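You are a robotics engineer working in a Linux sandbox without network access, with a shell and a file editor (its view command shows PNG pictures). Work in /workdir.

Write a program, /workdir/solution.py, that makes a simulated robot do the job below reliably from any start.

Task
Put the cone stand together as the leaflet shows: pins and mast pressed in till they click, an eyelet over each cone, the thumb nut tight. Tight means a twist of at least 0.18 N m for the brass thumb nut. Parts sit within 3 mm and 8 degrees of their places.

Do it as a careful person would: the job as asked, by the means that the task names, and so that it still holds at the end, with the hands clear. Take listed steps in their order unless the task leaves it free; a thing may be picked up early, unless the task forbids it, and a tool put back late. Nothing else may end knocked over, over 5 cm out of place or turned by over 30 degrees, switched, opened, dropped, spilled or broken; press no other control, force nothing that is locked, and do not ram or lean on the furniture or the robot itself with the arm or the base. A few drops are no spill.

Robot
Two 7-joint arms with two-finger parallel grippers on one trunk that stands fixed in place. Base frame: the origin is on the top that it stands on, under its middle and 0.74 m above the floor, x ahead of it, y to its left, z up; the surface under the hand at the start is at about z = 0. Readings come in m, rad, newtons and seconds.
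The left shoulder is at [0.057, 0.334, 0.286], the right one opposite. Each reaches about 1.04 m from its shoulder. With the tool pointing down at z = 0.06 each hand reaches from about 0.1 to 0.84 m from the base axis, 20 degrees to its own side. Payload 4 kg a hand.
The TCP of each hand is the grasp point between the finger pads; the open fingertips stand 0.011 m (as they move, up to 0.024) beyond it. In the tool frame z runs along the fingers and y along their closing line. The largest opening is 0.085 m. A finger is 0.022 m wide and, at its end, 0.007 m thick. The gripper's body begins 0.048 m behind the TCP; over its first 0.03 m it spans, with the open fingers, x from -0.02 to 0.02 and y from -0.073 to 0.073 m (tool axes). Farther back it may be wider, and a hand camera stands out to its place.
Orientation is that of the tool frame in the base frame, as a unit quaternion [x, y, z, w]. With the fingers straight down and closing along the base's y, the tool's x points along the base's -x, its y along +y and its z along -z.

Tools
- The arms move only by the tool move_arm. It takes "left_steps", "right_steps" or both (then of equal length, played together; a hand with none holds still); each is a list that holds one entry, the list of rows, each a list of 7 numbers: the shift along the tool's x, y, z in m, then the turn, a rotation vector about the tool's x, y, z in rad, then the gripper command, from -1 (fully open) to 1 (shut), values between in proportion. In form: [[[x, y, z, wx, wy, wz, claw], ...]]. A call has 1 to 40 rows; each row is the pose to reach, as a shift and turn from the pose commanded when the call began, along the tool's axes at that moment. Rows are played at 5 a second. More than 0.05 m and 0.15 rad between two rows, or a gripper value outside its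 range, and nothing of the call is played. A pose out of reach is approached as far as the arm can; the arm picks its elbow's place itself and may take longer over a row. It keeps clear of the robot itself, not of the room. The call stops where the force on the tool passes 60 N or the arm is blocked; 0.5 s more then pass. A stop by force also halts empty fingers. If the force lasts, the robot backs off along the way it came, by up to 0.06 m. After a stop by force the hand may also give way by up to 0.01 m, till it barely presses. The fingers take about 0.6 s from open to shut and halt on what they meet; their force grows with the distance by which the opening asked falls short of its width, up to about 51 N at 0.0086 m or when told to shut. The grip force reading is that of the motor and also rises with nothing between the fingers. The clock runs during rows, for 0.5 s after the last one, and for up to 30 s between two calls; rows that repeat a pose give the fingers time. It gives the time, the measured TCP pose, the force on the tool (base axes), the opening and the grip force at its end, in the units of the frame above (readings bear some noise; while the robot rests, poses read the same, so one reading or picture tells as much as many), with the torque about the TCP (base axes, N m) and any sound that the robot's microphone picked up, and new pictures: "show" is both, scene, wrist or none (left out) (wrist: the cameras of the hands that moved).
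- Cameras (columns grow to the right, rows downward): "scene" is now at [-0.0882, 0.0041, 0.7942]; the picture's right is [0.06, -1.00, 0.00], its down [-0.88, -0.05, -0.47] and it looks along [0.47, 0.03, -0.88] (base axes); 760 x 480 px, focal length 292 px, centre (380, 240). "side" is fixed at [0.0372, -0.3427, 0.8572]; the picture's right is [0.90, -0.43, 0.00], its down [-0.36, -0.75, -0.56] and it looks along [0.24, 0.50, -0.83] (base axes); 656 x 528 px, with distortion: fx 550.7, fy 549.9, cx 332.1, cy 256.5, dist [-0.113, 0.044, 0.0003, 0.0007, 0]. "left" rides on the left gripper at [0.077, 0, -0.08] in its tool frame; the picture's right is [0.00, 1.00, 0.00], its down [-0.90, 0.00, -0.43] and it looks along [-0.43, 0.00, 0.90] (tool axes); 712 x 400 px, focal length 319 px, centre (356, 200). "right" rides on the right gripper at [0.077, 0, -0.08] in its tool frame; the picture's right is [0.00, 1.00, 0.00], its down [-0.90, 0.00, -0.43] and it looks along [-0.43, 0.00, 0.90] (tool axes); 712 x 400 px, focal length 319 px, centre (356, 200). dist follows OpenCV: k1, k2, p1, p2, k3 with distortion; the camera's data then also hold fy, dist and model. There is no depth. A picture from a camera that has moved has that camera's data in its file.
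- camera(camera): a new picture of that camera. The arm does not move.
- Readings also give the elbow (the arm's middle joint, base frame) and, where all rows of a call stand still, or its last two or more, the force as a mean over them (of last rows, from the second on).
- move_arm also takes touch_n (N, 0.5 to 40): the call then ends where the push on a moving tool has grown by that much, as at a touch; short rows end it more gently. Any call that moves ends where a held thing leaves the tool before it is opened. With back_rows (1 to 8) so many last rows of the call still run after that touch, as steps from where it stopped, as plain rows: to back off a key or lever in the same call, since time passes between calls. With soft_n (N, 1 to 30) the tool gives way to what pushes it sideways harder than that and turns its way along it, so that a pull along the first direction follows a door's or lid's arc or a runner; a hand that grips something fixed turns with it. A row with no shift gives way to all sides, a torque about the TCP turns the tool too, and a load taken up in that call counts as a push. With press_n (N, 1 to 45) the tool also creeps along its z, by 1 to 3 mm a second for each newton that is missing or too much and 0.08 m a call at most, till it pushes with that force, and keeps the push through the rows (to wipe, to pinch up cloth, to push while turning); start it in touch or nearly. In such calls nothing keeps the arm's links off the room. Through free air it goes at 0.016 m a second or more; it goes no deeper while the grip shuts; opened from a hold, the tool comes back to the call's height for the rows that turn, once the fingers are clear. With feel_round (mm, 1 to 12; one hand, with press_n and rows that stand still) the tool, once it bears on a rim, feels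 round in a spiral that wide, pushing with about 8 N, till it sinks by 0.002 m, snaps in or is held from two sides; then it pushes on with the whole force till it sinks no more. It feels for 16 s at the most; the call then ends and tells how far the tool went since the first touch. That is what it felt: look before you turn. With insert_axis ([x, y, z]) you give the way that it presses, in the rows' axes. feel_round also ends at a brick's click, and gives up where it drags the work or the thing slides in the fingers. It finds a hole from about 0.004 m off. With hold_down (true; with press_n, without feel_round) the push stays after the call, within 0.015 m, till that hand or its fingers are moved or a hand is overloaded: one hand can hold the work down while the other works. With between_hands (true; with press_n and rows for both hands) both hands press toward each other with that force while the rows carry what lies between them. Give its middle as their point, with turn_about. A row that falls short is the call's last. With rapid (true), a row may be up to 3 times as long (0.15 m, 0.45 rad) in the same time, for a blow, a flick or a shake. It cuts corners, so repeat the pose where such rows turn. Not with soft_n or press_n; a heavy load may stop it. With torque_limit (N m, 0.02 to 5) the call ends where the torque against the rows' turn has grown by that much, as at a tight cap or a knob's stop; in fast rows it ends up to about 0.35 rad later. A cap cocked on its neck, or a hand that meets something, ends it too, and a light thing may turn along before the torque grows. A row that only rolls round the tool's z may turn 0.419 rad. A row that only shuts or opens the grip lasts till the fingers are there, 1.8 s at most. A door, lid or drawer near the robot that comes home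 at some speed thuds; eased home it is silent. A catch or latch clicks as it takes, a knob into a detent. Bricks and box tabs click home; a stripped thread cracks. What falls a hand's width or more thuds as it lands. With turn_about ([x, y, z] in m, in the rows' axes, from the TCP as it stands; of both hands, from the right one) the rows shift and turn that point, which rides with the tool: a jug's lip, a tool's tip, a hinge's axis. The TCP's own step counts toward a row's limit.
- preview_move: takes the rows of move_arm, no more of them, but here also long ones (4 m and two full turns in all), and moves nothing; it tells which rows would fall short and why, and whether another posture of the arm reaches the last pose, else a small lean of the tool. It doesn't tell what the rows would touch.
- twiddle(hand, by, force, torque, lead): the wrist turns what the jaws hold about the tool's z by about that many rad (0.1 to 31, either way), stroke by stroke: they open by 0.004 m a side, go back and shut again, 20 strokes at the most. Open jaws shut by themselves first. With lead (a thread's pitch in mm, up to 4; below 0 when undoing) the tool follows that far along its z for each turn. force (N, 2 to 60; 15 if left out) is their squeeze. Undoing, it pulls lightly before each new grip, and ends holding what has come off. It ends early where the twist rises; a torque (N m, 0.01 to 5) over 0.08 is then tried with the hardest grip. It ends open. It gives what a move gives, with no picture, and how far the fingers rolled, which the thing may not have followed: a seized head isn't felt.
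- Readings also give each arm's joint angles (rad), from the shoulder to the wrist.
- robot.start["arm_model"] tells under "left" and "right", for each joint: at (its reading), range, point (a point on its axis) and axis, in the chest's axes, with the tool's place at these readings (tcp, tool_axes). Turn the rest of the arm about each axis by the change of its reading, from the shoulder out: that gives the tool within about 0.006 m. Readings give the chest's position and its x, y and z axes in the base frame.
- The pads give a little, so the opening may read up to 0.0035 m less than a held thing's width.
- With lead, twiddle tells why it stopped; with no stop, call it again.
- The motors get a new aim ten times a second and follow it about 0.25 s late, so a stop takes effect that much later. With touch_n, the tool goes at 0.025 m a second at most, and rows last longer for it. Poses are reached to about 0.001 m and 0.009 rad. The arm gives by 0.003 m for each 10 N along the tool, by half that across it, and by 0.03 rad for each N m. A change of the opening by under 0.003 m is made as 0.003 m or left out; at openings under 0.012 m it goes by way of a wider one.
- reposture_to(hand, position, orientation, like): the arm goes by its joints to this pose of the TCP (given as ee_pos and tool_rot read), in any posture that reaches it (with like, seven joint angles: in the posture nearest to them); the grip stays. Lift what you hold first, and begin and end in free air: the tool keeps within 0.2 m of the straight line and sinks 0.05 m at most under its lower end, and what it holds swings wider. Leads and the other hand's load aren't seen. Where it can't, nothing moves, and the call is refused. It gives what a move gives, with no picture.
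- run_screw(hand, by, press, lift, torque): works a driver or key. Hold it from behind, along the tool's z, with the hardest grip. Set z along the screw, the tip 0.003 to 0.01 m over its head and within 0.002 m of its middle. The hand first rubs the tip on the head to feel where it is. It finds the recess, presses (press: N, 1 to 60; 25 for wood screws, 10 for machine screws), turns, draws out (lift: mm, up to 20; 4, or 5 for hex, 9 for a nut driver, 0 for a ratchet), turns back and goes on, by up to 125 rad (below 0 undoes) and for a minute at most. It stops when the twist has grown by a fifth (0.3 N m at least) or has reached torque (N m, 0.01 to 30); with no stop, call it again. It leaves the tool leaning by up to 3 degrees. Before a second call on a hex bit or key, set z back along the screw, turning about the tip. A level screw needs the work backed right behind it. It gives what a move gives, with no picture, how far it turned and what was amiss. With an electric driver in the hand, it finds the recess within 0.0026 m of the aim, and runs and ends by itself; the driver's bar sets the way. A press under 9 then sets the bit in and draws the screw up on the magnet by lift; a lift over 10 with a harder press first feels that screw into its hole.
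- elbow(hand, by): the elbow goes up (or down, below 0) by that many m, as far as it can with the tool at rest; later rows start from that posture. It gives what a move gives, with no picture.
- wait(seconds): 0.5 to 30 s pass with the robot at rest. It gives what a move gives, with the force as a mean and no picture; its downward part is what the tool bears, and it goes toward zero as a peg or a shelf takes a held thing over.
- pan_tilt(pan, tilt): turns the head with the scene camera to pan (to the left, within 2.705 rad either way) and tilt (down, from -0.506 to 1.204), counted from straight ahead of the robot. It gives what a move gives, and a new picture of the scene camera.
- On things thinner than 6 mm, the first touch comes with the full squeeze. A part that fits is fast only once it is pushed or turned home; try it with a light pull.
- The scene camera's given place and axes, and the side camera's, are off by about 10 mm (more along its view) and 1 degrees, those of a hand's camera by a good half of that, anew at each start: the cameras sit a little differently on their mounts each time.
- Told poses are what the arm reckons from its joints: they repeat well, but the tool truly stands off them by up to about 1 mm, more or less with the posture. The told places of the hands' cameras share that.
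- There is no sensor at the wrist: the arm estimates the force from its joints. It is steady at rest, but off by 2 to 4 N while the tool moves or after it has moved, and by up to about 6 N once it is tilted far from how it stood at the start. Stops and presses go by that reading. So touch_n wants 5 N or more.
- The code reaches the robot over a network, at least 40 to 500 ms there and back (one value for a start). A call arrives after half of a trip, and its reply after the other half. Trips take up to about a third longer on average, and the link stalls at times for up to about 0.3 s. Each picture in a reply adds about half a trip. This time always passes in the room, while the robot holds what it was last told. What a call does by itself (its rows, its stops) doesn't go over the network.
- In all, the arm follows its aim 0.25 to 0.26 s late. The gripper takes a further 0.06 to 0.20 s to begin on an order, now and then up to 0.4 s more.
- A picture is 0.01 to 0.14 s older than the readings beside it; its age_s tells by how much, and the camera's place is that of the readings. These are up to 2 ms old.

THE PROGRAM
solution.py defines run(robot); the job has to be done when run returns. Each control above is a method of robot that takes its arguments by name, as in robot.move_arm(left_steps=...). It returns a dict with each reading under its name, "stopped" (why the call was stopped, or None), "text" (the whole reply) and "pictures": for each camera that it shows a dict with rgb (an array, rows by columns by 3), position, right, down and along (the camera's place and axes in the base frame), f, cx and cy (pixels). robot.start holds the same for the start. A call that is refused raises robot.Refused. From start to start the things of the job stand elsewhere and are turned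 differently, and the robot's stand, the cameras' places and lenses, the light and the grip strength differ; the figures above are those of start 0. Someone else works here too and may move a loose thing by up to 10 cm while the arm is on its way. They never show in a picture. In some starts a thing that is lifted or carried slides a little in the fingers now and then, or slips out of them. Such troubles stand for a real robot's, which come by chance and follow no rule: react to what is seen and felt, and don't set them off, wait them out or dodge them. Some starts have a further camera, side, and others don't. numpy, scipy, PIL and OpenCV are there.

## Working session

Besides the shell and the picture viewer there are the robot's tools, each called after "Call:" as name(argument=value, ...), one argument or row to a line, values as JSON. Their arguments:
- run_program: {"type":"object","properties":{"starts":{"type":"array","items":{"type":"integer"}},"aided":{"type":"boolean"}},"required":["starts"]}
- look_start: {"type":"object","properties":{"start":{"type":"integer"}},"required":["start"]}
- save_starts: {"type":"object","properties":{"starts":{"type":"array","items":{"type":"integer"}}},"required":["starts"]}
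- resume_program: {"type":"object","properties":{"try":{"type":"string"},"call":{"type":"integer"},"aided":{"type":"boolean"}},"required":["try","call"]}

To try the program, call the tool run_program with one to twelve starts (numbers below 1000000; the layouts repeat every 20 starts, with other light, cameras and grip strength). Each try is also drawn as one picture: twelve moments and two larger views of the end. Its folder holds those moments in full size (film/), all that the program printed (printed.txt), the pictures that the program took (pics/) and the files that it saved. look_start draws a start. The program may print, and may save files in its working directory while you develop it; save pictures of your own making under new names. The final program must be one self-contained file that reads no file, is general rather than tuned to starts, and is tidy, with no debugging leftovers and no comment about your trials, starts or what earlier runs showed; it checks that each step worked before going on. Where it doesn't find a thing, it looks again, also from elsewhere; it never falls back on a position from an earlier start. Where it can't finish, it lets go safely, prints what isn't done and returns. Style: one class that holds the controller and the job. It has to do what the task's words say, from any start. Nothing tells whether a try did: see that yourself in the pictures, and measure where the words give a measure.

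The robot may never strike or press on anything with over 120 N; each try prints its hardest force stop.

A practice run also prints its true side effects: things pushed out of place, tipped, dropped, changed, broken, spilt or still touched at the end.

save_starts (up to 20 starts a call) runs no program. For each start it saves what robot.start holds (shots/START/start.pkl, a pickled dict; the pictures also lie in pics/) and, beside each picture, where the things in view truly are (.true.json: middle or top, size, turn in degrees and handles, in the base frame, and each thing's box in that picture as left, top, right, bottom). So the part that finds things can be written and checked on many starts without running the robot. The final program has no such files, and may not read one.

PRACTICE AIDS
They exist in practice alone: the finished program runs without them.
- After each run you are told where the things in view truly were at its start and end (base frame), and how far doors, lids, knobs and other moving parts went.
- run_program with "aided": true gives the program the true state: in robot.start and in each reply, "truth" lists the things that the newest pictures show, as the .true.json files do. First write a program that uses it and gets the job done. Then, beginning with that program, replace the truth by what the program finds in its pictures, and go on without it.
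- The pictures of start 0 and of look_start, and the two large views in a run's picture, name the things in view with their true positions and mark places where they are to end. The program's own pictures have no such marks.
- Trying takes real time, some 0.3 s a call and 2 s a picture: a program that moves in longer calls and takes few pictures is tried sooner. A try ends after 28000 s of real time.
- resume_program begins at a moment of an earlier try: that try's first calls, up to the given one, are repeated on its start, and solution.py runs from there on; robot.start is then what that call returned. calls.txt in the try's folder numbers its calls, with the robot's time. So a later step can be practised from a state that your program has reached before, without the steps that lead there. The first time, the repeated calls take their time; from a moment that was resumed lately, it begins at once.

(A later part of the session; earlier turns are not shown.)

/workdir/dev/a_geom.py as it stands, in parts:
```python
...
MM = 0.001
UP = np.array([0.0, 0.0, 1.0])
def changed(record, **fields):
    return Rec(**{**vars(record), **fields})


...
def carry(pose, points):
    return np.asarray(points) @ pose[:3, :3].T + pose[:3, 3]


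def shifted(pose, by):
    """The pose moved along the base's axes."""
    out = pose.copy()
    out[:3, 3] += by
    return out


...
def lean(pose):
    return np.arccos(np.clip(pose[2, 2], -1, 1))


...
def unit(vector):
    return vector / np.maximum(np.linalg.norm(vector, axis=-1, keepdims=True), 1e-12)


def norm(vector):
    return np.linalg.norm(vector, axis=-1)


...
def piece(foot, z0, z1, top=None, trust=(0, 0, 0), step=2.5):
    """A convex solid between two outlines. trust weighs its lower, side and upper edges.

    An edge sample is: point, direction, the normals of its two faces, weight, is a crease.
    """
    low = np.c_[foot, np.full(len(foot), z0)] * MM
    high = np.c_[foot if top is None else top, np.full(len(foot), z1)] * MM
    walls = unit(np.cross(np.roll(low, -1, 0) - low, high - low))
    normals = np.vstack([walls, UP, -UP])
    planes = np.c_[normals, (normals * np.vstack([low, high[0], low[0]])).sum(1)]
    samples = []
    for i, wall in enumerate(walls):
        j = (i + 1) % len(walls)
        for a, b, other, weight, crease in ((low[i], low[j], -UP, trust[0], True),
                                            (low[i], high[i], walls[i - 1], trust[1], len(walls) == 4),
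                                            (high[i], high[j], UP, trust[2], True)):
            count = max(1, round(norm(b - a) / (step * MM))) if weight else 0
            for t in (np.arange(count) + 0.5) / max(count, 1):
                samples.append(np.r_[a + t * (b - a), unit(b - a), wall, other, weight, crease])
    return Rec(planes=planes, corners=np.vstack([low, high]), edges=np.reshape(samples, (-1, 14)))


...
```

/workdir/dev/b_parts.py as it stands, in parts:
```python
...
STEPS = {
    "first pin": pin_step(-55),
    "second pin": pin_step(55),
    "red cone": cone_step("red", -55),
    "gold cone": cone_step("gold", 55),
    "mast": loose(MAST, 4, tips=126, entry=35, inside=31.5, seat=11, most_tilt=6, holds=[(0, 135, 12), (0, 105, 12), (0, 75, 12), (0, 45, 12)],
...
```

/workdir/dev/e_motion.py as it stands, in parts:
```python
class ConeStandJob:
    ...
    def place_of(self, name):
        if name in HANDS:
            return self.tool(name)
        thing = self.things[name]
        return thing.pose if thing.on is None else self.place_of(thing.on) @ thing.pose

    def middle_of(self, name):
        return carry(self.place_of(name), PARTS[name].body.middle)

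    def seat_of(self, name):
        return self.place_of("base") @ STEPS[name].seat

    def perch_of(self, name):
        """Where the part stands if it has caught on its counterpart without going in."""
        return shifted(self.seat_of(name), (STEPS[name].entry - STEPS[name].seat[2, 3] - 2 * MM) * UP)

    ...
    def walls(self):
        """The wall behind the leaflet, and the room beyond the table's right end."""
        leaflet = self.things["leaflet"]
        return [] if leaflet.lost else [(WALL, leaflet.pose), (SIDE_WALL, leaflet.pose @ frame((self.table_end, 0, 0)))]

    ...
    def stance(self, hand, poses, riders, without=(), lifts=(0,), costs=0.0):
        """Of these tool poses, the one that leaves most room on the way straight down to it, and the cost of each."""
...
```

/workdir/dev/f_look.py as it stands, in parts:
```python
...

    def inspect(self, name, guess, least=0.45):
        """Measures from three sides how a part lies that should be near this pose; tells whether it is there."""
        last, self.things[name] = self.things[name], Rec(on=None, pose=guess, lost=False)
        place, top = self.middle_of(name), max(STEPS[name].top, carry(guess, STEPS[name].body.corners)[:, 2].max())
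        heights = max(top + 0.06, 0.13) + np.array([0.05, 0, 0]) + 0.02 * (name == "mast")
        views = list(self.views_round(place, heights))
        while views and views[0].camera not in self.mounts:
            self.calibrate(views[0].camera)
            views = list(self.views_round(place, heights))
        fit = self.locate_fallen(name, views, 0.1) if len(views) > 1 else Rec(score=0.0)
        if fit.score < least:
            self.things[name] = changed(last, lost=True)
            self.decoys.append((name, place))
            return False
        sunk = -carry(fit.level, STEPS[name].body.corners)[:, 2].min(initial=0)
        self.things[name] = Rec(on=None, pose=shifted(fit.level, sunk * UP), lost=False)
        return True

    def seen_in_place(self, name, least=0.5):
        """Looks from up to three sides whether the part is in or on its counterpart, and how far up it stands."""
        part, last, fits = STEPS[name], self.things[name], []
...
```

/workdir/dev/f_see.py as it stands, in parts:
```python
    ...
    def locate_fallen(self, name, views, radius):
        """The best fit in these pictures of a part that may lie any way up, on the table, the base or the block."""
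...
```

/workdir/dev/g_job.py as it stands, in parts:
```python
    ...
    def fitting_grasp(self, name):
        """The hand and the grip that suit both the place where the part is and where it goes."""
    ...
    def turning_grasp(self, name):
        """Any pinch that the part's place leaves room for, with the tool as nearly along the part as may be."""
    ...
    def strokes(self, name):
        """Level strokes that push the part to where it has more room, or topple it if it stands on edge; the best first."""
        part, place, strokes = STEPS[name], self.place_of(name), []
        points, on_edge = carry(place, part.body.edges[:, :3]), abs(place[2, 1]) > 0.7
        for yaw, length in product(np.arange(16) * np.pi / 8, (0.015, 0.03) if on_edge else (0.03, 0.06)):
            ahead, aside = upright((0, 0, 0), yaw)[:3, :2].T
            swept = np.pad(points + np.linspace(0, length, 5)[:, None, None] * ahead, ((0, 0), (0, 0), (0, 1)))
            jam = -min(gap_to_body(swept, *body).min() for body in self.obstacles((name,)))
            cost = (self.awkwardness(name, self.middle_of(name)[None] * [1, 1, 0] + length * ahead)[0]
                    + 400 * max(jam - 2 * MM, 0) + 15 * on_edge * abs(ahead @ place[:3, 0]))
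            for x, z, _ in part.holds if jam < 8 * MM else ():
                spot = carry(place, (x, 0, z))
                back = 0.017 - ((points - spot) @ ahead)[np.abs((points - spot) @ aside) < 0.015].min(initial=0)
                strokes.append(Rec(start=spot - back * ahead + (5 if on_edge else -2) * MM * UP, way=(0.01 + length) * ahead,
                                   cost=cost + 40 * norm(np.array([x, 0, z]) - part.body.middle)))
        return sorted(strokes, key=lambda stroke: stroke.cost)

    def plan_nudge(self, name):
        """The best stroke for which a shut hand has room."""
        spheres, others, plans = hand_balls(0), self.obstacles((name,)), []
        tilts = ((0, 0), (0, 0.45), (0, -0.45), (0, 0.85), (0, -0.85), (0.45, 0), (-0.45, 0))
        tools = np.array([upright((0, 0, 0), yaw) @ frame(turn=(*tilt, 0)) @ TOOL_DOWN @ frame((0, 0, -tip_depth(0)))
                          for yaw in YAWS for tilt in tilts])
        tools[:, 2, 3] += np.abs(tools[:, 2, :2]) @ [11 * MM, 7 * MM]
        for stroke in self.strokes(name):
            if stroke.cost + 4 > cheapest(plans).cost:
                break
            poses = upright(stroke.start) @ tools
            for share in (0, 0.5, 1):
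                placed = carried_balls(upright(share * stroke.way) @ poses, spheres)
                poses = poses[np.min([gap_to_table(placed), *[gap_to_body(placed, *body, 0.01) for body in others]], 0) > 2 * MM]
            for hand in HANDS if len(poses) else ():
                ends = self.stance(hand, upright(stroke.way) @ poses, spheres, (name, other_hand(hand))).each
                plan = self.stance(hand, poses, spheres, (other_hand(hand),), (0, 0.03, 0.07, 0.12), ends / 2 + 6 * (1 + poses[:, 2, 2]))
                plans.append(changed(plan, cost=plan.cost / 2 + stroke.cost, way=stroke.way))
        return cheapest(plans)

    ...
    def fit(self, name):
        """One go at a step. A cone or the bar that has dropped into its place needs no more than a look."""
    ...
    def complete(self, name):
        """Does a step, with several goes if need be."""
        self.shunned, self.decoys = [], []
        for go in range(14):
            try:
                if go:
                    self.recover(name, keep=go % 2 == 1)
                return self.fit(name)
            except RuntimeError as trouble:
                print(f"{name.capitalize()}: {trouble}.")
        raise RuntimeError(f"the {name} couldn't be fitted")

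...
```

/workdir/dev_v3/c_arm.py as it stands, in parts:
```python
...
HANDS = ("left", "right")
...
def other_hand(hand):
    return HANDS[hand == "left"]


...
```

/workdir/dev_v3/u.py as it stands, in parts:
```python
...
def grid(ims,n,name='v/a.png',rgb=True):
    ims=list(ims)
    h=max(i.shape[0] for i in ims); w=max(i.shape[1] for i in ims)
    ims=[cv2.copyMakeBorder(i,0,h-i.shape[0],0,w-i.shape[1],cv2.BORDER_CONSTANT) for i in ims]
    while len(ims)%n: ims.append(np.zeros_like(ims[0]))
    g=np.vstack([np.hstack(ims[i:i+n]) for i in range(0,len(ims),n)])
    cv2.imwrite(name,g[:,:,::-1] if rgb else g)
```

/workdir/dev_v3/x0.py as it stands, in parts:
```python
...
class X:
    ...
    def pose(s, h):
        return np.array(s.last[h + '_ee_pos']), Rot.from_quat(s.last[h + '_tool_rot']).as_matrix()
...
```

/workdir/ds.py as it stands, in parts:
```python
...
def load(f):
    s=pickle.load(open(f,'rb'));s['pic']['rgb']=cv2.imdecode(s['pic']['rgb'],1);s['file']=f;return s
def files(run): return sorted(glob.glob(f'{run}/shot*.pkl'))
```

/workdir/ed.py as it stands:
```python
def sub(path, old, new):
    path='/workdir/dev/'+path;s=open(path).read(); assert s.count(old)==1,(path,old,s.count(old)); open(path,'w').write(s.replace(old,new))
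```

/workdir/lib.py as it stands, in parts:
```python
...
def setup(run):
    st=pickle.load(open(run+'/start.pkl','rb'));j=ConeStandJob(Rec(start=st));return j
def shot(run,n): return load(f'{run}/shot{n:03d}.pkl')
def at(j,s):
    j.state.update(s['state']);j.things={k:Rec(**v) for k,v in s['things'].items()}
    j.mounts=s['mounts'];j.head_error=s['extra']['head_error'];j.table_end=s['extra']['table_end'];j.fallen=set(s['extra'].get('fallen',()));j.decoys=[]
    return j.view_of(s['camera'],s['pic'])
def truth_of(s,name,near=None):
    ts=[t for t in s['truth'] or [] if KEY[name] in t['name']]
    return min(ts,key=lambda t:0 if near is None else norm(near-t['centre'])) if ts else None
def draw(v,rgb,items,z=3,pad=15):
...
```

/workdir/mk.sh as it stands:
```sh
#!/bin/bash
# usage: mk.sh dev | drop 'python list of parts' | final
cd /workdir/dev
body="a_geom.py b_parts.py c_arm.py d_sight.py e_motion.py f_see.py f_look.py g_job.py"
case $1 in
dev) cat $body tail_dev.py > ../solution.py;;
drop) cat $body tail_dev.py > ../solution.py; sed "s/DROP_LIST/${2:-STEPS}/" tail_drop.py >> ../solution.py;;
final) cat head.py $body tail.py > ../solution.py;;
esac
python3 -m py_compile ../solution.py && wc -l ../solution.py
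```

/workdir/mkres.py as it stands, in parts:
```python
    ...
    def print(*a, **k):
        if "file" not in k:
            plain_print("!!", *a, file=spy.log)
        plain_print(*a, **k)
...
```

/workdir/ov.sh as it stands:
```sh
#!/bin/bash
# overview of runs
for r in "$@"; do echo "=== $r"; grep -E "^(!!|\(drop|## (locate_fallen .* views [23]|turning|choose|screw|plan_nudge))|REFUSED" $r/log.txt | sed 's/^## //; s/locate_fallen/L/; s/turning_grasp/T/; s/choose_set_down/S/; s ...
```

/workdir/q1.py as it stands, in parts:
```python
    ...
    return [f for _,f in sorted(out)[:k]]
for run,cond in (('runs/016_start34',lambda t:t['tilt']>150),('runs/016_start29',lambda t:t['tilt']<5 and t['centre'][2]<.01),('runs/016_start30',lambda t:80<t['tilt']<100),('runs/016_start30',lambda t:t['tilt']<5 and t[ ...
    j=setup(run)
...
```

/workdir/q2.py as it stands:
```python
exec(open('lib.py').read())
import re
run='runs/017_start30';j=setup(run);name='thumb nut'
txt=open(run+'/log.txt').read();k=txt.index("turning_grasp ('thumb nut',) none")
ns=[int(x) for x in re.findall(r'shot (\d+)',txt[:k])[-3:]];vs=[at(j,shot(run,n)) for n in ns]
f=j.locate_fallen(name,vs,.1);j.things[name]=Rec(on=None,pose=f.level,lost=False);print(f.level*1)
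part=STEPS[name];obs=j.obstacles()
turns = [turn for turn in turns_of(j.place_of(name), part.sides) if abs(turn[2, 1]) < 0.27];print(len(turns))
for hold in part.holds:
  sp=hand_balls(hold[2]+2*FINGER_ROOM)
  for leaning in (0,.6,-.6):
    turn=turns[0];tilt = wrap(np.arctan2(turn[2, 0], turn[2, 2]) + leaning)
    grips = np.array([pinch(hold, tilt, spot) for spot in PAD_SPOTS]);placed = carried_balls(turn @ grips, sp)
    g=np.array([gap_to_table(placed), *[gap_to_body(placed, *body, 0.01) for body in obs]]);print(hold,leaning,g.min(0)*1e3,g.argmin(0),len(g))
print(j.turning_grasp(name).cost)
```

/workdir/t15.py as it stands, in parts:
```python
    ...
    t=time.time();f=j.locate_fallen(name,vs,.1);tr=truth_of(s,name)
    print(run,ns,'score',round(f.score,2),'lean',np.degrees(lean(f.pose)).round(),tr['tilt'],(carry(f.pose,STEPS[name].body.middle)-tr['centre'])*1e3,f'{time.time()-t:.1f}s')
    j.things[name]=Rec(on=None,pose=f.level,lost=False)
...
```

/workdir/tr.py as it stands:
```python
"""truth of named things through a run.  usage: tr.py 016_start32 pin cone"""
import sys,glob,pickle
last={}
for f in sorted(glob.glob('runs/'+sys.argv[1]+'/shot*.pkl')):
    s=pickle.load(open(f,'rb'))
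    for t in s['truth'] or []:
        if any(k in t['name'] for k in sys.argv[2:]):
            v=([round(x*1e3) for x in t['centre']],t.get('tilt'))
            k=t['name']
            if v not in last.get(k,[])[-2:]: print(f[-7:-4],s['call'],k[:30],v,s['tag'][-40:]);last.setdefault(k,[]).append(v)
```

Call:
resume_program(
  try="016_start28",
  call=163,
  aided=true,
)

```text
start 28: the program ran to its end; ended at 653 s after 85 calls; force stops 0; side effects: none; picture: runs/018_start28/film.png
truly, at the start (base frame, m): cone stand base middle [0.292, 0.191, 0.018], turned -5.0 degrees; red thread cone middle [0.358, 0.054, 0.033], turned -16.0 degrees; gold thread cone middle [0.258, -0.016, 0.033], turned -1.0 degrees; thread guide bar middle [0.25, -0.112, 0.005], turned -127.0 degrees; spool pin middle [0.226, 0.324, 0.057], turned 127.0 degrees; spool pin middle [0.27, 0.357, 0.057], turned 127.0 degrees; square mast middle [0.314, 0.391, 0.101], turned -53.0 degrees; brass thumb nut middle [0.293, 0.054, 0.009], turned -51.0 degrees; cone stand leaflet middle [0.572, 0.073, 0.133], turned -96.0 degrees; blue large triangle patch middle [0.426, 0.62, 0.01], turned -88.0 degrees; yellow large triangle patch middle [0.34, 0.65, 0.01], turned -93.0 degrees; blue large triangle patch middle [0.505, 0.64, 0.01], turned -88.0 degrees; parts block middle [0.27, 0.357, 0.016], turned 37.0 degrees; yellow large triangle patch middle [0.425, 0.75, 0.01], turned -93.0 degrees
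truly, at the end (base frame, m): cone stand base middle [0.292, 0.191, 0.018], turned -5.0 degrees; red thread cone middle [0.237, 0.195, 0.059], turned 70.0 degrees; gold thread cone middle [0.258, -0.016, 0.033], turned -1.0 degrees; thread guide bar middle [0.25, -0.112, 0.005], turned -127.0 degrees; spool pin middle [0.237, 0.195, 0.048], turned 64.0 degrees; spool pin middle [0.347, 0.186, 0.048], turned 107.0 degrees; square mast middle [0.317, 0.395, 0.101], turned -52.0 degrees; brass thumb nut middle [0.293, 0.054, 0.009], turned -51.0 degrees; parts block middle [0.274, 0.361, 0.016], turned 38.0 degrees; cone stand leaflet middle [0.572, 0.073, 0.133], turned -96.0 degrees
```

```bash
cd /workdir && ./ov.sh runs/018_start28; cat > /tmp/e2.py <<'EOF'
import sys; sys.path.insert(0,'/workdir')
from ed import sub
sub('a_geom.py','''    normals = np.vstack([walls, UP, -UP])
    planes = np.c_[normals, (normals * np.vstack([low, high[0], low[0]])).sum(1)]
''','''    flanks = unit(walls * [1, 1, 0])[np.abs(walls[:, 2]) > 0.4]
    normals, corners = np.vstack([walls, flanks, UP, -UP]), np.vstack([low, high])
    planes = np.c_[normals, (corners @ normals.T).max(0)]
''')
sub('a_geom.py','''corners=np.vstack([low, high]), edges''','''corners=corners, edges''')
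sub('g_job.py','''                plan = self.stance(hand, poses, spheres, (other_hand(hand),), (0, 0.03, 0.07, 0.12), ends / 2 + 6 * (1 + poses[:, 2, 2]))
''','''                leaning = 6 * (1 + poses[:, 2, 2]) + 8 * np.clip(-poses[:, :3, 2] @ unit(stroke.way), 0, 1)
                plan = self.stance(hand, poses, spheres, (other_hand(hand),), (0, 0.03, 0.07, 0.12), ends / 2 + leaning)
''')
sub('g_job.py','(5 if on_edge else -2) * MM','(6.5 if on_edge else -2) * MM')
EOF
python3 /tmp/e2.py; ./mk.sh dev; python3 q2.py | tail -4;  python3 mkres.py 016_start35 70 "gold cone"
```

```text
=== runs/018_start28
T ('red cone',) none
plan_nudge red cone right cost 8.6 tl 26 at [190.0, 261.0, 42.0] way [70.0, 0.0, 0.0]
L red cone score 0.84 at [298, 293, 17] lean 97/97 err [0.4, -0.3, 0.5]
T ('red cone',) left cost 22.9 tl 56 cam 0.8 slant 43 tcp [-15.0, 0.0, 44.0]
T ('red cone',) left cost 20.4 tl 56 cam 0.8 slant 43 tcp [-15.0, 0.0, 44.0]
S ('left', 'red cone') left cost 3.9 tl 43 cam -0.7 rest 0
S ('left', 'red cone') left cost 3.5 tl 43 cam -0.7 rest 0
L red cone score 0.82 at [425, 292, 33] lean 0/0 err [0.6, 0.7, 0.0]
1866 ../solution.py
[0.   0.01 0.03] 0 [3.88 6.88 7.01 7.01 7.13 7.13 7.13 7.13 7.13] [0 0 9 9 9 9 9 9 9] 13
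[0.   0.01 0.03] 0.6 [-0.83  1.33  0.21  2.52  2.32  1.81  4.99  0.71  6.97] [0 5 0 5 5 5 5 0 5] 13
[0.   0.01 0.03] -0.6 [-20.97 -21.23 -17.39 -25.25 -21.54 -17.65 -25.51 -14.21 -28.94] [2 2 2 2 2 2 2 2 2] 13
18.53124318178125
resume 016_start35 call 280 281
```

Call:
resume_program(
  try="016_start35",
  call=280,
  aided=true,
)

```text
start 35: the program ran to its end; ended at 994 s after 85 calls; force stops 0; side effects: none; picture: runs/019_start35/film.png
truly, at the start (base frame, m): cone stand base middle [0.283, 0.187, 0.018], turned -63.0 degrees; red thread cone middle [0.258, -0.046, 0.033], turned -72.0 degrees; gold thread cone middle [0.104, 0.18, 0.033], turned -119.0 degrees; thread guide bar middle [0.074, -0.15, 0.005], turned 99.0 degrees; spool pin middle [0.383, 0.288, 0.057], turned 62.0 degrees; spool pin middle [0.431, 0.262, 0.057], turned 62.0 degrees; square mast middle [0.48, 0.236, 0.101], turned -118.0 degrees; brass thumb nut middle [0.184, -0.197, 0.009], turned -20.0 degrees; cone stand leaflet middle [0.512, -0.04, 0.133], turned -132.0 degrees; parts block middle [0.431, 0.262, 0.016], turned -28.0 degrees; red small triangle patch middle [0.571, 0.485, 0.01], turned -135.0 degrees; red small triangle patch middle [0.631, 0.545, 0.01], turned -135.0 degrees; yellow large triangle patch middle [0.665, 0.466, 0.01], turned -138.0 degrees; red small triangle patch middle [0.691, 0.605, 0.01], turned -135.0 degrees; green square patch middle [0.662, 0.72, 0.01], turned -132.0 degrees
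truly, at the end (base frame, m): cone stand base middle [0.283, 0.187, 0.018], turned -63.0 degrees; red thread cone middle [0.259, 0.237, 0.059], turned 114.0 degrees; gold thread cone middle [0.309, 0.138, 0.059], turned -128.0 degrees; thread guide bar middle [0.074, -0.15, 0.005], turned 99.0 degrees; spool pin middle [0.259, 0.237, 0.048], turned 141.0 degrees; spool pin middle [0.308, 0.138, 0.048], turned -49.0 degrees; square mast middle [0.48, 0.235, 0.101], turned -118.0 degrees; brass thumb nut middle [0.184, -0.197, 0.009], turned -20.0 degrees; parts block middle [0.431, 0.261, 0.016], turned -28.0 degrees; cone stand leaflet middle [0.512, -0.04, 0.133], turned -132.0 degrees
Gold cone: the right hand has no free way.
Gold cone: the right hand has no free way.
Gold cone: the right hand has no free way.
Gold cone: the right hand has no free way.
Gold cone: the right hand has no free way.
```

```bash
cd /workdir && ./ov.sh runs/019_start35; head -30 runs/019_start35/log.txt | cut -c1-190; python3 mkres.py 016_start34 119 "guide bar,thumb nut"
```

```text
=== runs/019_start35
T ('gold cone',) none
plan_nudge gold cone right cost 14.6 tl 49 at [-46.0, 306.0, 48.0] way [49.0, -49.0, 0.0]
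!! Gold cone: the right hand has no free way.
T ('gold cone',) none
plan_nudge gold cone right cost 14.7 tl 26 at [-39.0, 310.0, 50.0] way [49.0, -49.0, 0.0]
!! Gold cone: the right hand has no free way.
T ('gold cone',) none
plan_nudge gold cone right cost 15.1 tl 49 at [-46.0, 306.0, 48.0] way [49.0, -49.0, 0.0]
!! Gold cone: the right hand has no free way.
T ('gold cone',) none
plan_nudge gold cone right cost 15.8 tl 26 at [-35.0, 306.0, 50.0] way [49.0, -49.0, 0.0]
!! Gold cone: the right hand has no free way.
T ('gold cone',) none
plan_nudge gold cone right cost 16.8 tl 26 at [-49.0, 300.0, 47.0] way [37.0, -15.0, 0.0]
!! Gold cone: the right hand has no free way.
T ('gold cone',) none
plan_nudge gold cone right cost 15.9 tl 26 at [-49.0, 269.0, 47.0] way [40.0, 0.0, 0.0]
L gold cone score 0.55 at [28, 244, 17] lean 96/97 err [-0.8, -0.7, -0.4]
T ('gold cone',) left cost 13.5 tl 54 cam 0.8 slant 41 tcp [-9.0, 0.0, 56.0]
S ('left', 'gold cone') left cost 1.3 tl 41 cam -0.7 rest 0
43 reposture_to REFUSED it found no way there; nothing moved {'hand': 'left', 'position': [0.2286934580636355, -0.0205617004049179
L gold cone score 0.82 at [219, -21, 33] lean 0/0 err [1.0, -1.4, 0.0]
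## fitting_grasp ('gold cone',) none
## turning_grasp ('gold cone',) none
## plan_nudge gold cone right cost 14.6 tool lean 49 at [-46.0, 306.0, 48.0] way [49.0, -49.0, 0.0]
1 t 687 cpu 6.4 take/pick/nudge/travel/set_fingers move_arm r  [0.0721, 0.175, 0.1299] w 0.0 F [-0.3, 1.0, -0.7]  
!! Gold cone: the right hand has no free way.
2 t 690 cpu 0.9 recover/rise move_arm r  [0.0723, 0.175, 0.1704] w 0.0 F [0.3, 0.5, 0.2]  
3 t 694 cpu 0.0 recover wait r  [0.0724, 0.1749, 0.1701] w 0.0 F [0.3, 0.4, 0.1]  
## fitting_grasp ('gold cone',) none
## turning_grasp ('gold cone',) none
## plan_nudge gold cone right cost 14.7 tool lean 26 at [-39.0, 310.0, 50.0] way [49.0, -49.0, 0.0]
!! Gold cone: the right hand has no free way.
4 t 702 cpu 7.1 recover/rise move_arm r  [0.0728, 0.175, 0.2103] w 0.0 F [0.3, 1.3, 0.1]  
5 t 706 cpu 0.0 recover wait r  [0.0729, 0.175, 0.2101] w 0.0 F [0.3, 1.2, 0.1]  
## fitting_grasp ('gold cone',) none
## turning_grasp ('gold cone',) none
## plan_nudge gold cone right cost 15.1 tool lean 49 at [-46.0, 306.0, 48.0] way [49.0, -49.0, 0.0]
!! Gold cone: the right hand has no free way.
6 t 715 cpu 7.3 recover/rise move_arm r  [0.0734, 0.175, 0.2501] w 0.0 F [0.2, 0.7, 1.6]  
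7 t 719 cpu 0.0 recover wait r  [0.0732, 0.175, 0.25] w 0.0 F [0.0, 0.7, 1.6]  
## fitting_grasp ('gold cone',) none
## turning_grasp ('gold cone',) none
## plan_nudge gold cone right cost 15.8 tool lean 26 at [-35.0, 306.0, 50.0] way [49.0, -49.0, 0.0]
!! Gold cone: the right hand has no free way.
8 t 728 cpu 7.3 recover/rise move_arm r  [0.0735, 0.1749, 0.2901] w 0.0 F [0.0, 1.0, 0.3]  
9 t 731 cpu 0.0 recover wait r  [0.0736, 0.1749, 0.2902] w 0.0 F [0.1, 1.1, 0.3]  
## fitting_grasp ('gold cone',) none
## turning_grasp ('gold cone',) none
## plan_nudge gold cone right cost 16.8 tool lean 26 at [-49.0, 300.0, 47.0] way [37.0, -15.0, 0.0]
!! Gold cone: the right hand has no free way.
10 t 759 cpu 25.7 recover/rise move_arm r  [0.074, 0.1749, 0.3304] w 0.0 F [-0.4, 1.1, 0.4]  
resume 016_start34 call 509 510
```

Call:
resume_program(
  try="016_start34",
  call=509,
  aided=true,
)

```text
start 34: the program ran to its end; ended at 1554 s after 94 calls; force stops 0; side effects: none; picture: runs/020_start34/film.png
truly, at the start (base frame, m): cone stand base middle [0.218, -0.082, 0.018], turned -141.0 degrees; red thread cone middle [0.461, -0.055, 0.033], turned -7.0 degrees; gold thread cone middle [0.389, -0.131, 0.033], turned 99.0 degrees; thread guide bar middle [0.239, -0.371, 0.005], turned 81.0 degrees; spool pin middle [0.383, 0.043, 0.057], turned 103.0 degrees; spool pin middle [0.437, 0.055, 0.057], turned 103.0 degrees; square mast middle [0.49, 0.067, 0.101], turned -77.0 degrees; brass thumb nut middle [0.431, -0.254, 0.009], turned 60.0 degrees; parts block middle [0.437, 0.055, 0.016], turned 13.0 degrees; cone stand leaflet middle [0.642, -0.165, 0.133], turned -92.0 degrees; red small triangle patch middle [0.311, 0.346, 0.01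], turned -90.0 degrees
truly, at the end (base frame, m): cone stand base middle [0.218, -0.083, 0.018], turned -142.0 degrees; red thread cone middle [0.174, -0.117, 0.059], turned 92.0 degrees; gold thread cone middle [0.331, -0.099, 0.033], turned 78.0 degrees; thread guide bar middle [0.218, -0.083, 0.186], turned -142.0 degrees; spool pin middle [0.175, -0.117, 0.048], turned 180.0 degrees; spool pin middle [0.261, -0.048, 0.048], turned 3.0 degrees; square mast middle [0.218, -0.083, 0.104], turned 128.0 degrees; brass thumb nut middle [0.218, -0.083, 0.199], turned -98.0 degrees; red small triangle patch middle [0.311, 0.346, 0.01], turned -90.0 degrees; yellow large triangle patch middle [0.391, 0.4, 0.01], turned -93.0 degrees; red small triangle patch middle [0.311, 0.431, 0.01], turned -90.0 degrees; blue large triangle patch middle [0.476, 0.37, 0.01], turned -88.0 degrees; red small triangle patch middle [0.396, 0.516, 0.01], turned -90.0 degrees; red small triangle patch middle [0.311, 0.516, 0.01], turned -90.0 degrees; yellow large triangle patch middle [0.476, 0.5, 0.01], turned -93.0 degrees; blue large triangle patch middle [0.556, 0.39, 0.01], turned -88.0 degrees
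```

```bash
cd /workdir && ./ov.sh runs/020_start34; python3 tr.py 020_start34 "gold thread" "guide bar" | cut -c1-130; python3 tr.py 016_start34 "gold thread" | tail -8 | cut -c1-130; head -32 runs/020_start34/log.txt | cut -c1-170
```

```text
=== runs/020_start34
T ('guide bar',) none
plan_nudge guide bar left cost 10.8 tl 0 at [83.0, -76.0, 28.0] way [49.0, 49.0, 0.0]
L guide bar score 0.04 at [165, -100, 21] lean 94/10 err [-62.6, 68.8, 8.6]
L guide bar score 0.80 at [227, -169, 12] lean 10/10 err [-1.0, -0.1, 0.3]
screw_down twist 0.32
001 14 gold thread cone ([331, -99, 33], 0) pick/nudge/inspect/views_round/look
001 14 thread guide bar ([228, -169, 12], 10) pick/nudge/inspect/views_round/look
010 49 thread guide bar ([217, -83, 221], 1) line_up/look
011 51 thread guide bar ([217, -82, 208], 1) line_up/look
012 58 thread guide bar ([218, -83, 186], 0) seen_in_place/look
001 3 gold thread cone ([389, -131, 33], 0) take/pick/calibrate/look
066 294 gold thread cone ([382, -129, 17], 97) find/lookouts/views_round/look
072 316 gold thread cone ([211, 140, 74], 0) take/set_aside/look
073 325 gold thread cone ([209, 140, 33], 0) take/set_aside/inspect/views_round/look
078 343 gold thread cone ([259, -48, 136], 0) line_up/line_up/look
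079 345 gold thread cone ([261, -49, 123], 0) line_up/line_up/look
080 352 gold thread cone ([261, -48, 59], 0) seen_in_place/look
## fitting_grasp ('guide bar',) none
## turning_grasp ('guide bar',) none
## plan_nudge guide bar left cost 10.8 tool lean 0 at [83.0, -76.0, 28.0] way [49.0, 49.0, 0.0]
1 t 1179 cpu 1.3 take/pick/nudge/travel/set_fingers move_arm l  [0.1489, -0.0779, 0.1801] w 0.0 F [-0.3, 0.5, 1.4]  
2 t 1181 cpu 0.3 take/pick/nudge/travel/reach move_arm l  [0.149, -0.0779, 0.24] w 0.0 F [0.4, 0.8, -1.2]  
3 t 1184 cpu 0.0 take/pick/nudge/travel/take_posture reposture_to l  [0.0832, -0.0752, 0.1581] w 0.0 F [-0.9, 1.0, -0.8] dq 0.03 q [1.5, 0.4, -0.0, 1.9, 0.0, 0.9, 0.0] 
4 t 1185 cpu 0.0 take/pick/nudge/travel/reach move_arm l  [0.0825, -0.0756, 0.0979] w 0.0 F [-0.3, 1.4, 2.0]  
5 t 1190 cpu 0.0 take/pick/nudge/lower move_arm l {'touch_n': 10} [0.0827, -0.0755, 0.0277] w 0.0 F [-0.4, 0.5, 1.1]  
6 t 1194 cpu 0.0 take/pick/nudge move_arm l {'touch_n': 10} [0.132, -0.0262, 0.0277] w 0.0 F [-0.6, 0.7, 0.2]  
7 t 1196 cpu 0.0 take/pick/nudge move_arm l  [0.1244, -0.0335, 0.058] w 0.0 F [0.1, 2.0, -0.8]  
8 t 1198 cpu 0.0 take/pick/nudge/rise move_arm l  [0.1241, -0.0335, 0.1279] w 0.0 F [-1.0, 0.7, -0.9]  
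9 t 1202 cpu 0.0 take/pick/nudge wait l  [0.1241, -0.0333, 0.1277] w 0.0 F [-1.1, 0.8, -0.8]  
10 t 1203 cpu 0.6 nudge/inspect/views_round/travel/reach move_arm l  [0.1239, -0.0336, 0.1574] w 0.0 F [-0.2, 0.5, -2.0]  
11 t 1205 cpu 0.0 nudge/inspect/views_round/travel/take_posture reposture_to l  [0.1798, -0.0469, 0.2805] w 0.0 F [-0.7, -0.2, -1.6] dq 0.00 q [1.3, 0.2, -0.0, 1.7, -0.0,
12 t 1207 cpu 0.0 nudge/inspect/views_round/travel/reach move_arm l  [0.1801, -0.0468, 0.1797] w 0.0 F [0.1, 0.8, 1.5]  
13 t 1209 cpu 0.0 nudge/inspect/views_round/travel/set_fingers move_arm l  [0.1801, -0.0468, 0.1798] w 0.0851 F [0.1, 0.8, 1.6]  
14 cpu 0.0 shot 1 left pick/nudge/inspect/views_round/look
15 t 1211 cpu 0.7 nudge/inspect/views_round/travel/reach move_arm l  [0.1798, -0.0466, 0.2401] w 0.0847 F [-0.5, 0.6, -1.3]  
16 t 1218 cpu 0.0 nudge/inspect/views_round/travel/take_posture reposture_to l  [0.1802, 0.0396, 0.2297] w 0.0851 F [-0.1, 0.2, -0.8] dq 0.07 q [1.2, 0.1, 0.1, 2.0, -0.0,
17 t 1219 cpu 0.0 nudge/inspect/views_round/travel/reach move_arm l  [0.1795, 0.0405, 0.1302] w 0.0851 F [-0.7, 0.6, -0.7]  
18 cpu 0.0 shot 2 left pick/nudge/inspect/views_round/look
19 t 1222 cpu 0.6 nudge/inspect/views_round/travel/reach move_arm l  [0.1793, 0.0403, 0.1898] w 0.0847 F [-1.4, 0.2, -2.7]  
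20 t 1232 cpu 0.0 nudge/inspect/views_round/travel/take_posture reposture_to l  [0.1117, -0.0291, 0.2301] w 0.0847 F [1.7, 1.3, -0.4] dq 0.01 q [1.4, 0.2, -0.0, 1.9, 0.0,
21 t 1234 cpu 0.0 nudge/inspect/views_round/travel/reach move_arm l  [0.1119, -0.0282, 0.1297] w 0.0851 F [-1.4, 1.2, 1.7]  
22 cpu 0.0 shot 3 left pick/nudge/inspect/views_round/look
## locate_fallen guide bar views 3 score 0.04 at [165, -100, 21] lean 94/10 err [-62.6, 68.8, 8.6]
23 t 1241 cpu 5.3 find/lookouts/views_round/travel/reach move_arm l  [0.112, -0.0277, 0.2302] w 0.0851 F [-0.9, 0.4, -0.7]  
24 t 1242 cpu 0.0 find/lookouts/views_round/travel/take_posture reposture_to l  [0.0615, -0.0783, 0.28] w 0.0847 F [-0.4, 1.9, -0.5] dq 0.06 q [1.5, 0.3, -0.1, 1.6, 0.0, 
25 cpu 0.0 shot 4 left pick/find/lookouts/views_round/look
## locate_fallen guide bar views 1 score 0.57 at [230, -169, 4] lean 0/10 err [1.9, 0.0, -7.5]
26 t 1247 cpu 1.9 search/inspect/views_round/travel/take_posture reposture_to l  [0.1259, -0.0996, 0.3328] w 0.0851 F [-0.2, 1.1, -0.9] dq 0.02 q [1.4, 0.3, -0.1, 1.4, 0.
27 t 1249 cpu 0.0 search/inspect/views_round/travel/take_posture reposture_to l  [0.2302, -0.2196, 0.1795] w 0.0851 F [-0.8, 0.9, 0.9] dq 0.01 q [1.3, 0.7, -0.0, 1.2, 0.0
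```

View /workdir/runs/020_start34/film.png

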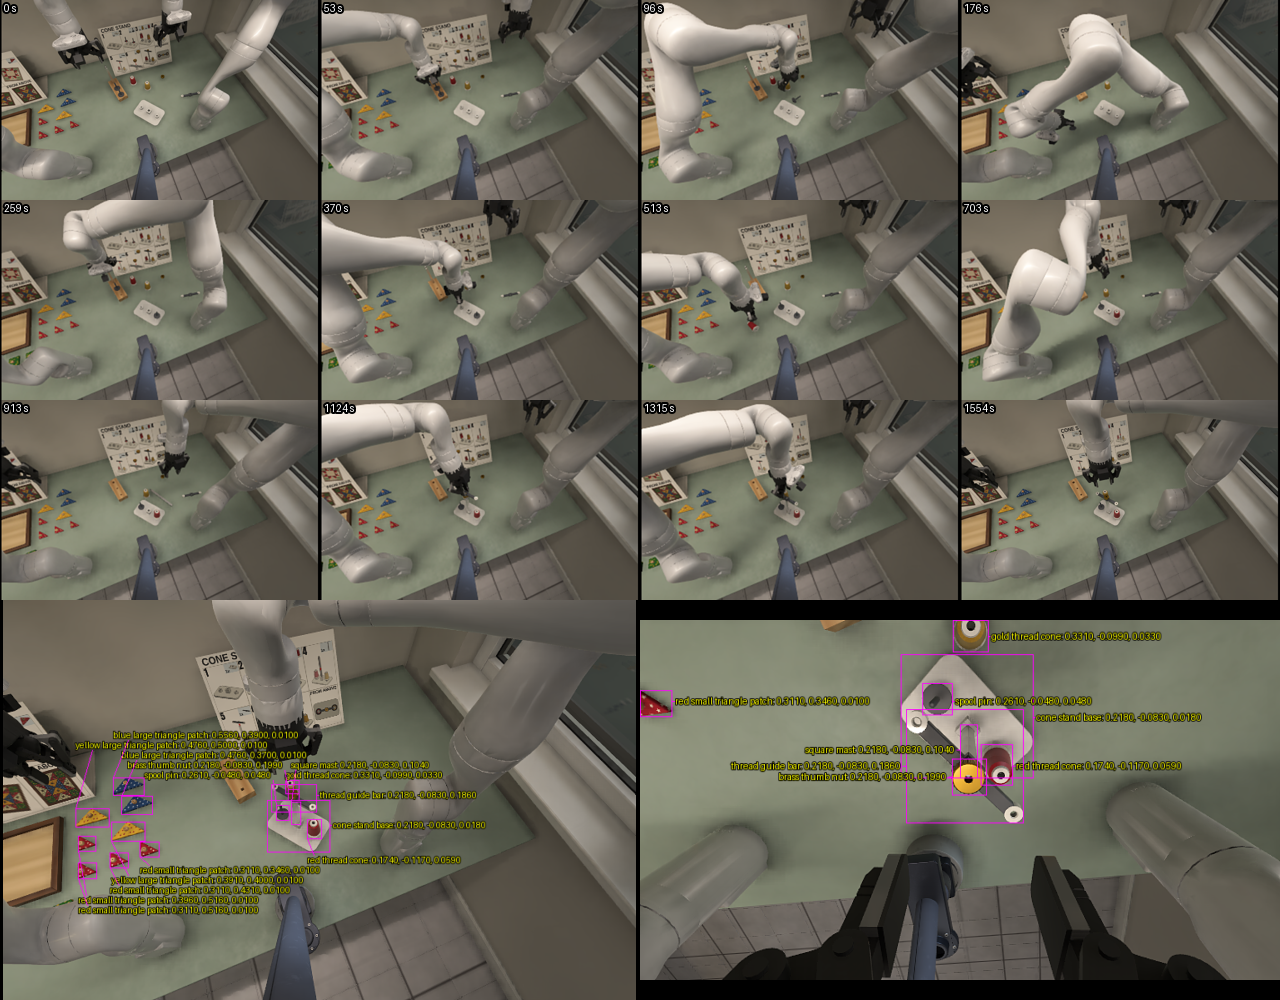

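```bash
cd /workdir && ./mk.sh dev && cat > q3.py <<'EOF'
exec(open('lib.py').read())
ims=[]
for run in ('runs/016_start32','runs/016_start29'):
  j=setup(run)
  for name in ('red cone','gold cone'):
    ns=[]
    for f in files(run):
        s=pickle.load(open(f,'rb'));t=truth_of(s,name)
        if t and s['camera'] in HANDS and s['things'][name]['on'] not in HANDS and t['centre'][2]>.09: ns.append(int(f[-7:-4]))
    print(run,name,ns)
    for k in range(0,len(ns)-2,2):
        vs=[at(j,shot(run,n)) for n in ns[k:k+3]];s=shot(run,ns[k+2]);tr=truth_of(s,name)
        j.things[name]=Rec(on=None,pose=j.perch_of(name),lost=False)
        t=time.time();f=j.locate_fallen(name,vs,.1)
        print(ns[k:k+3],'score',round(f.score,2),'lean',np.degrees(lean(f.pose)).round(),tr['tilt'],(carry(f.pose,STEPS[name].body.middle)-tr['centre'])*1e3,f'{time.time()-t:.1f}s',(f.pose-j.seat_of(name))[:3,3]*1e3)
        if k==0:
            ims+=[draw(changed(v,pose=v.pose@f.mount),shot(run,n)['pic']['rgb'],[(STEPS[name].body,f.pose)],2,40) for v,n in zip(vs,ns[k:k+3])]
        j.things[name]=Rec(on=None,pose=f.level,lost=False);p=j.fitting_grasp(name);q=j.turning_grasp(name);print('   ',p.cost,q.cost)
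grid(ims,3)
EOF
python3 q3.py
```

```text
1866 ../solution.py
runs/016_start32 red cone []
runs/016_start32 gold cone [75, 76, 77, 78, 79, 80, 81, 82, 83, 84, 85, 87, 88]
[75, 76, 77] score 0.72 lean 30.0 30 [-0.56 -0.17 -0.68] 4.8s [ 0.23 -0.49 50.86]
    1.7714461259360959 1.958080536385641
[77, 78, 79] score 0.75 lean 30.0 30 [-0.36 -0.36 -0.73] 5.8s [ 0.9  -0.37 50.8 ]
    1.7850111358585643 1.9985774387635935
[79, 80, 81] score 0.38 lean 31.0 26 [16.3  -4.14 -0.39] 6.5s [ 0.54  0.05 51.25]
    1.607905143338129 1.9228654154995137
[81, 82, 83] score 0.7 lean 26.0 26 [-1.11 -0.13  1.12] 7.2s [-0.15  0.33 51.53]
    2.0518549545819686 3.0753531282050277
[83, 84, 85] score 0.6 lean 26.0 26 [-0.64 -0.01  0.36] 5.5s [ 0.16  0.48 50.73]
    2.3016927772633604 3.0462689043680133
[85, 87, 88] score 0.55 lean 26.0 26 [-0.89  0.23  0.34] 6.3s [ 0.1   0.71 50.77]
    2.204128818387954 3.0061597242154114
runs/016_start29 red cone [49, 50, 51, 52, 53, 54, 55, 56, 57, 58, 59, 61, 62, 63, 64, 66, 67, 68, 69, 70, 71, 72, 74, 75]
[49, 50, 51] score 0.65 lean 25.0 25 [-0.46 -0.26  0.19] 6.4s [ 1.21 -1.29 53.38]
    3.355126263991765 3.597838251675236
[51, 52, 53] score 0.74 lean 25.0 25 [-0.51 -0.48  0.45] 5.1s [ 1.32 -1.7  53.62]
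    3.1760590716313937 3.270115149845128
[53, 54, 55] score 0.6 lean 25.0 25 [-0.59 -0.27  0.72] 5.0s [ 1.11 -1.31 53.92]
    3.0587695946753297 3.2453312338616667
[55, 56, 57] score 0.72 lean 26.0 25 [-0.47  0.05  0.66] 5.7s [ 1.44 -1.09 53.88]
    3.0529260327283194 3.1911975336252345
[57, 58, 59] score 0.59 lean 26.0 25 [-0.53 -0.32  0.3 ] 4.6s [ 1.54 -1.49 53.57]
    3.436748299753179 3.689213657307552
[59, 61, 62] score 0.68 lean 25.0 25 [-0.47 -0.37  0.78] 6.8s [ 1.35 -1.64 53.93]
    3.003616129632037 3.239421829470292
[62, 63, 64] score 0.61 lean 26.0 25 [-0.46 -0.28  0.69] 5.1s [ 1.31 -1.28 53.93]
    3.0414124251395567 3.2259741669972524
[64, 66, 67] score 0.63 lean 26.0 25 [-0.72 -0.24  0.48] 6.6s [ 1.27 -1.31 53.75]
    3.2069653602539296 3.3962190131865433
[67, 68, 69] score 0.47 lean 25.0 22 [-3.03 -1.89  0.32] 6.8s [-0.07 -2.13 54.52]
    3.362120041311636 3.4385483140862307
[69, 70, 71] score 0.7 lean 22.0 22 [-0.46  0.53  0.45] 6.8s [ 1.63 -1.34 53.85]
    3.2553106102386424 2.7795649148684403
[71, 72, 74] score 0.52 lean 22.0 22 [-0.51  0.58 -0.37] 6.4s [ 1.42 -1.07 53.06]
    3.199483212862883 2.7914481919056753
runs/016_start29 gold cone []
```

```bash
cd /workdir && cat > /tmp/e3.py <<'EOF'
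import sys; sys.path.insert(0,'/workdir')
from ed import sub
sub('f_look.py','def inspect(self, name, guess, least=0.45):','def inspect(self, name, guess, least=0.45, follow=True):')
sub('f_look.py','''pose=shifted(fit.level, sunk * UP), lost=False)
        return True
''','''pose=shifted(fit.level, sunk * UP), lost=False)
        if follow and norm(self.middle_of(name) - place) > 0.07:
            return self.inspect(name, self.place_of(name), least, follow=False)
        return True
''')
sub('g_job.py','for go in range(14):','for go in range(18):')
EOF
python3 /tmp/e3.py; ./mk.sh drop
```

```text
1911 ../solution.py
```

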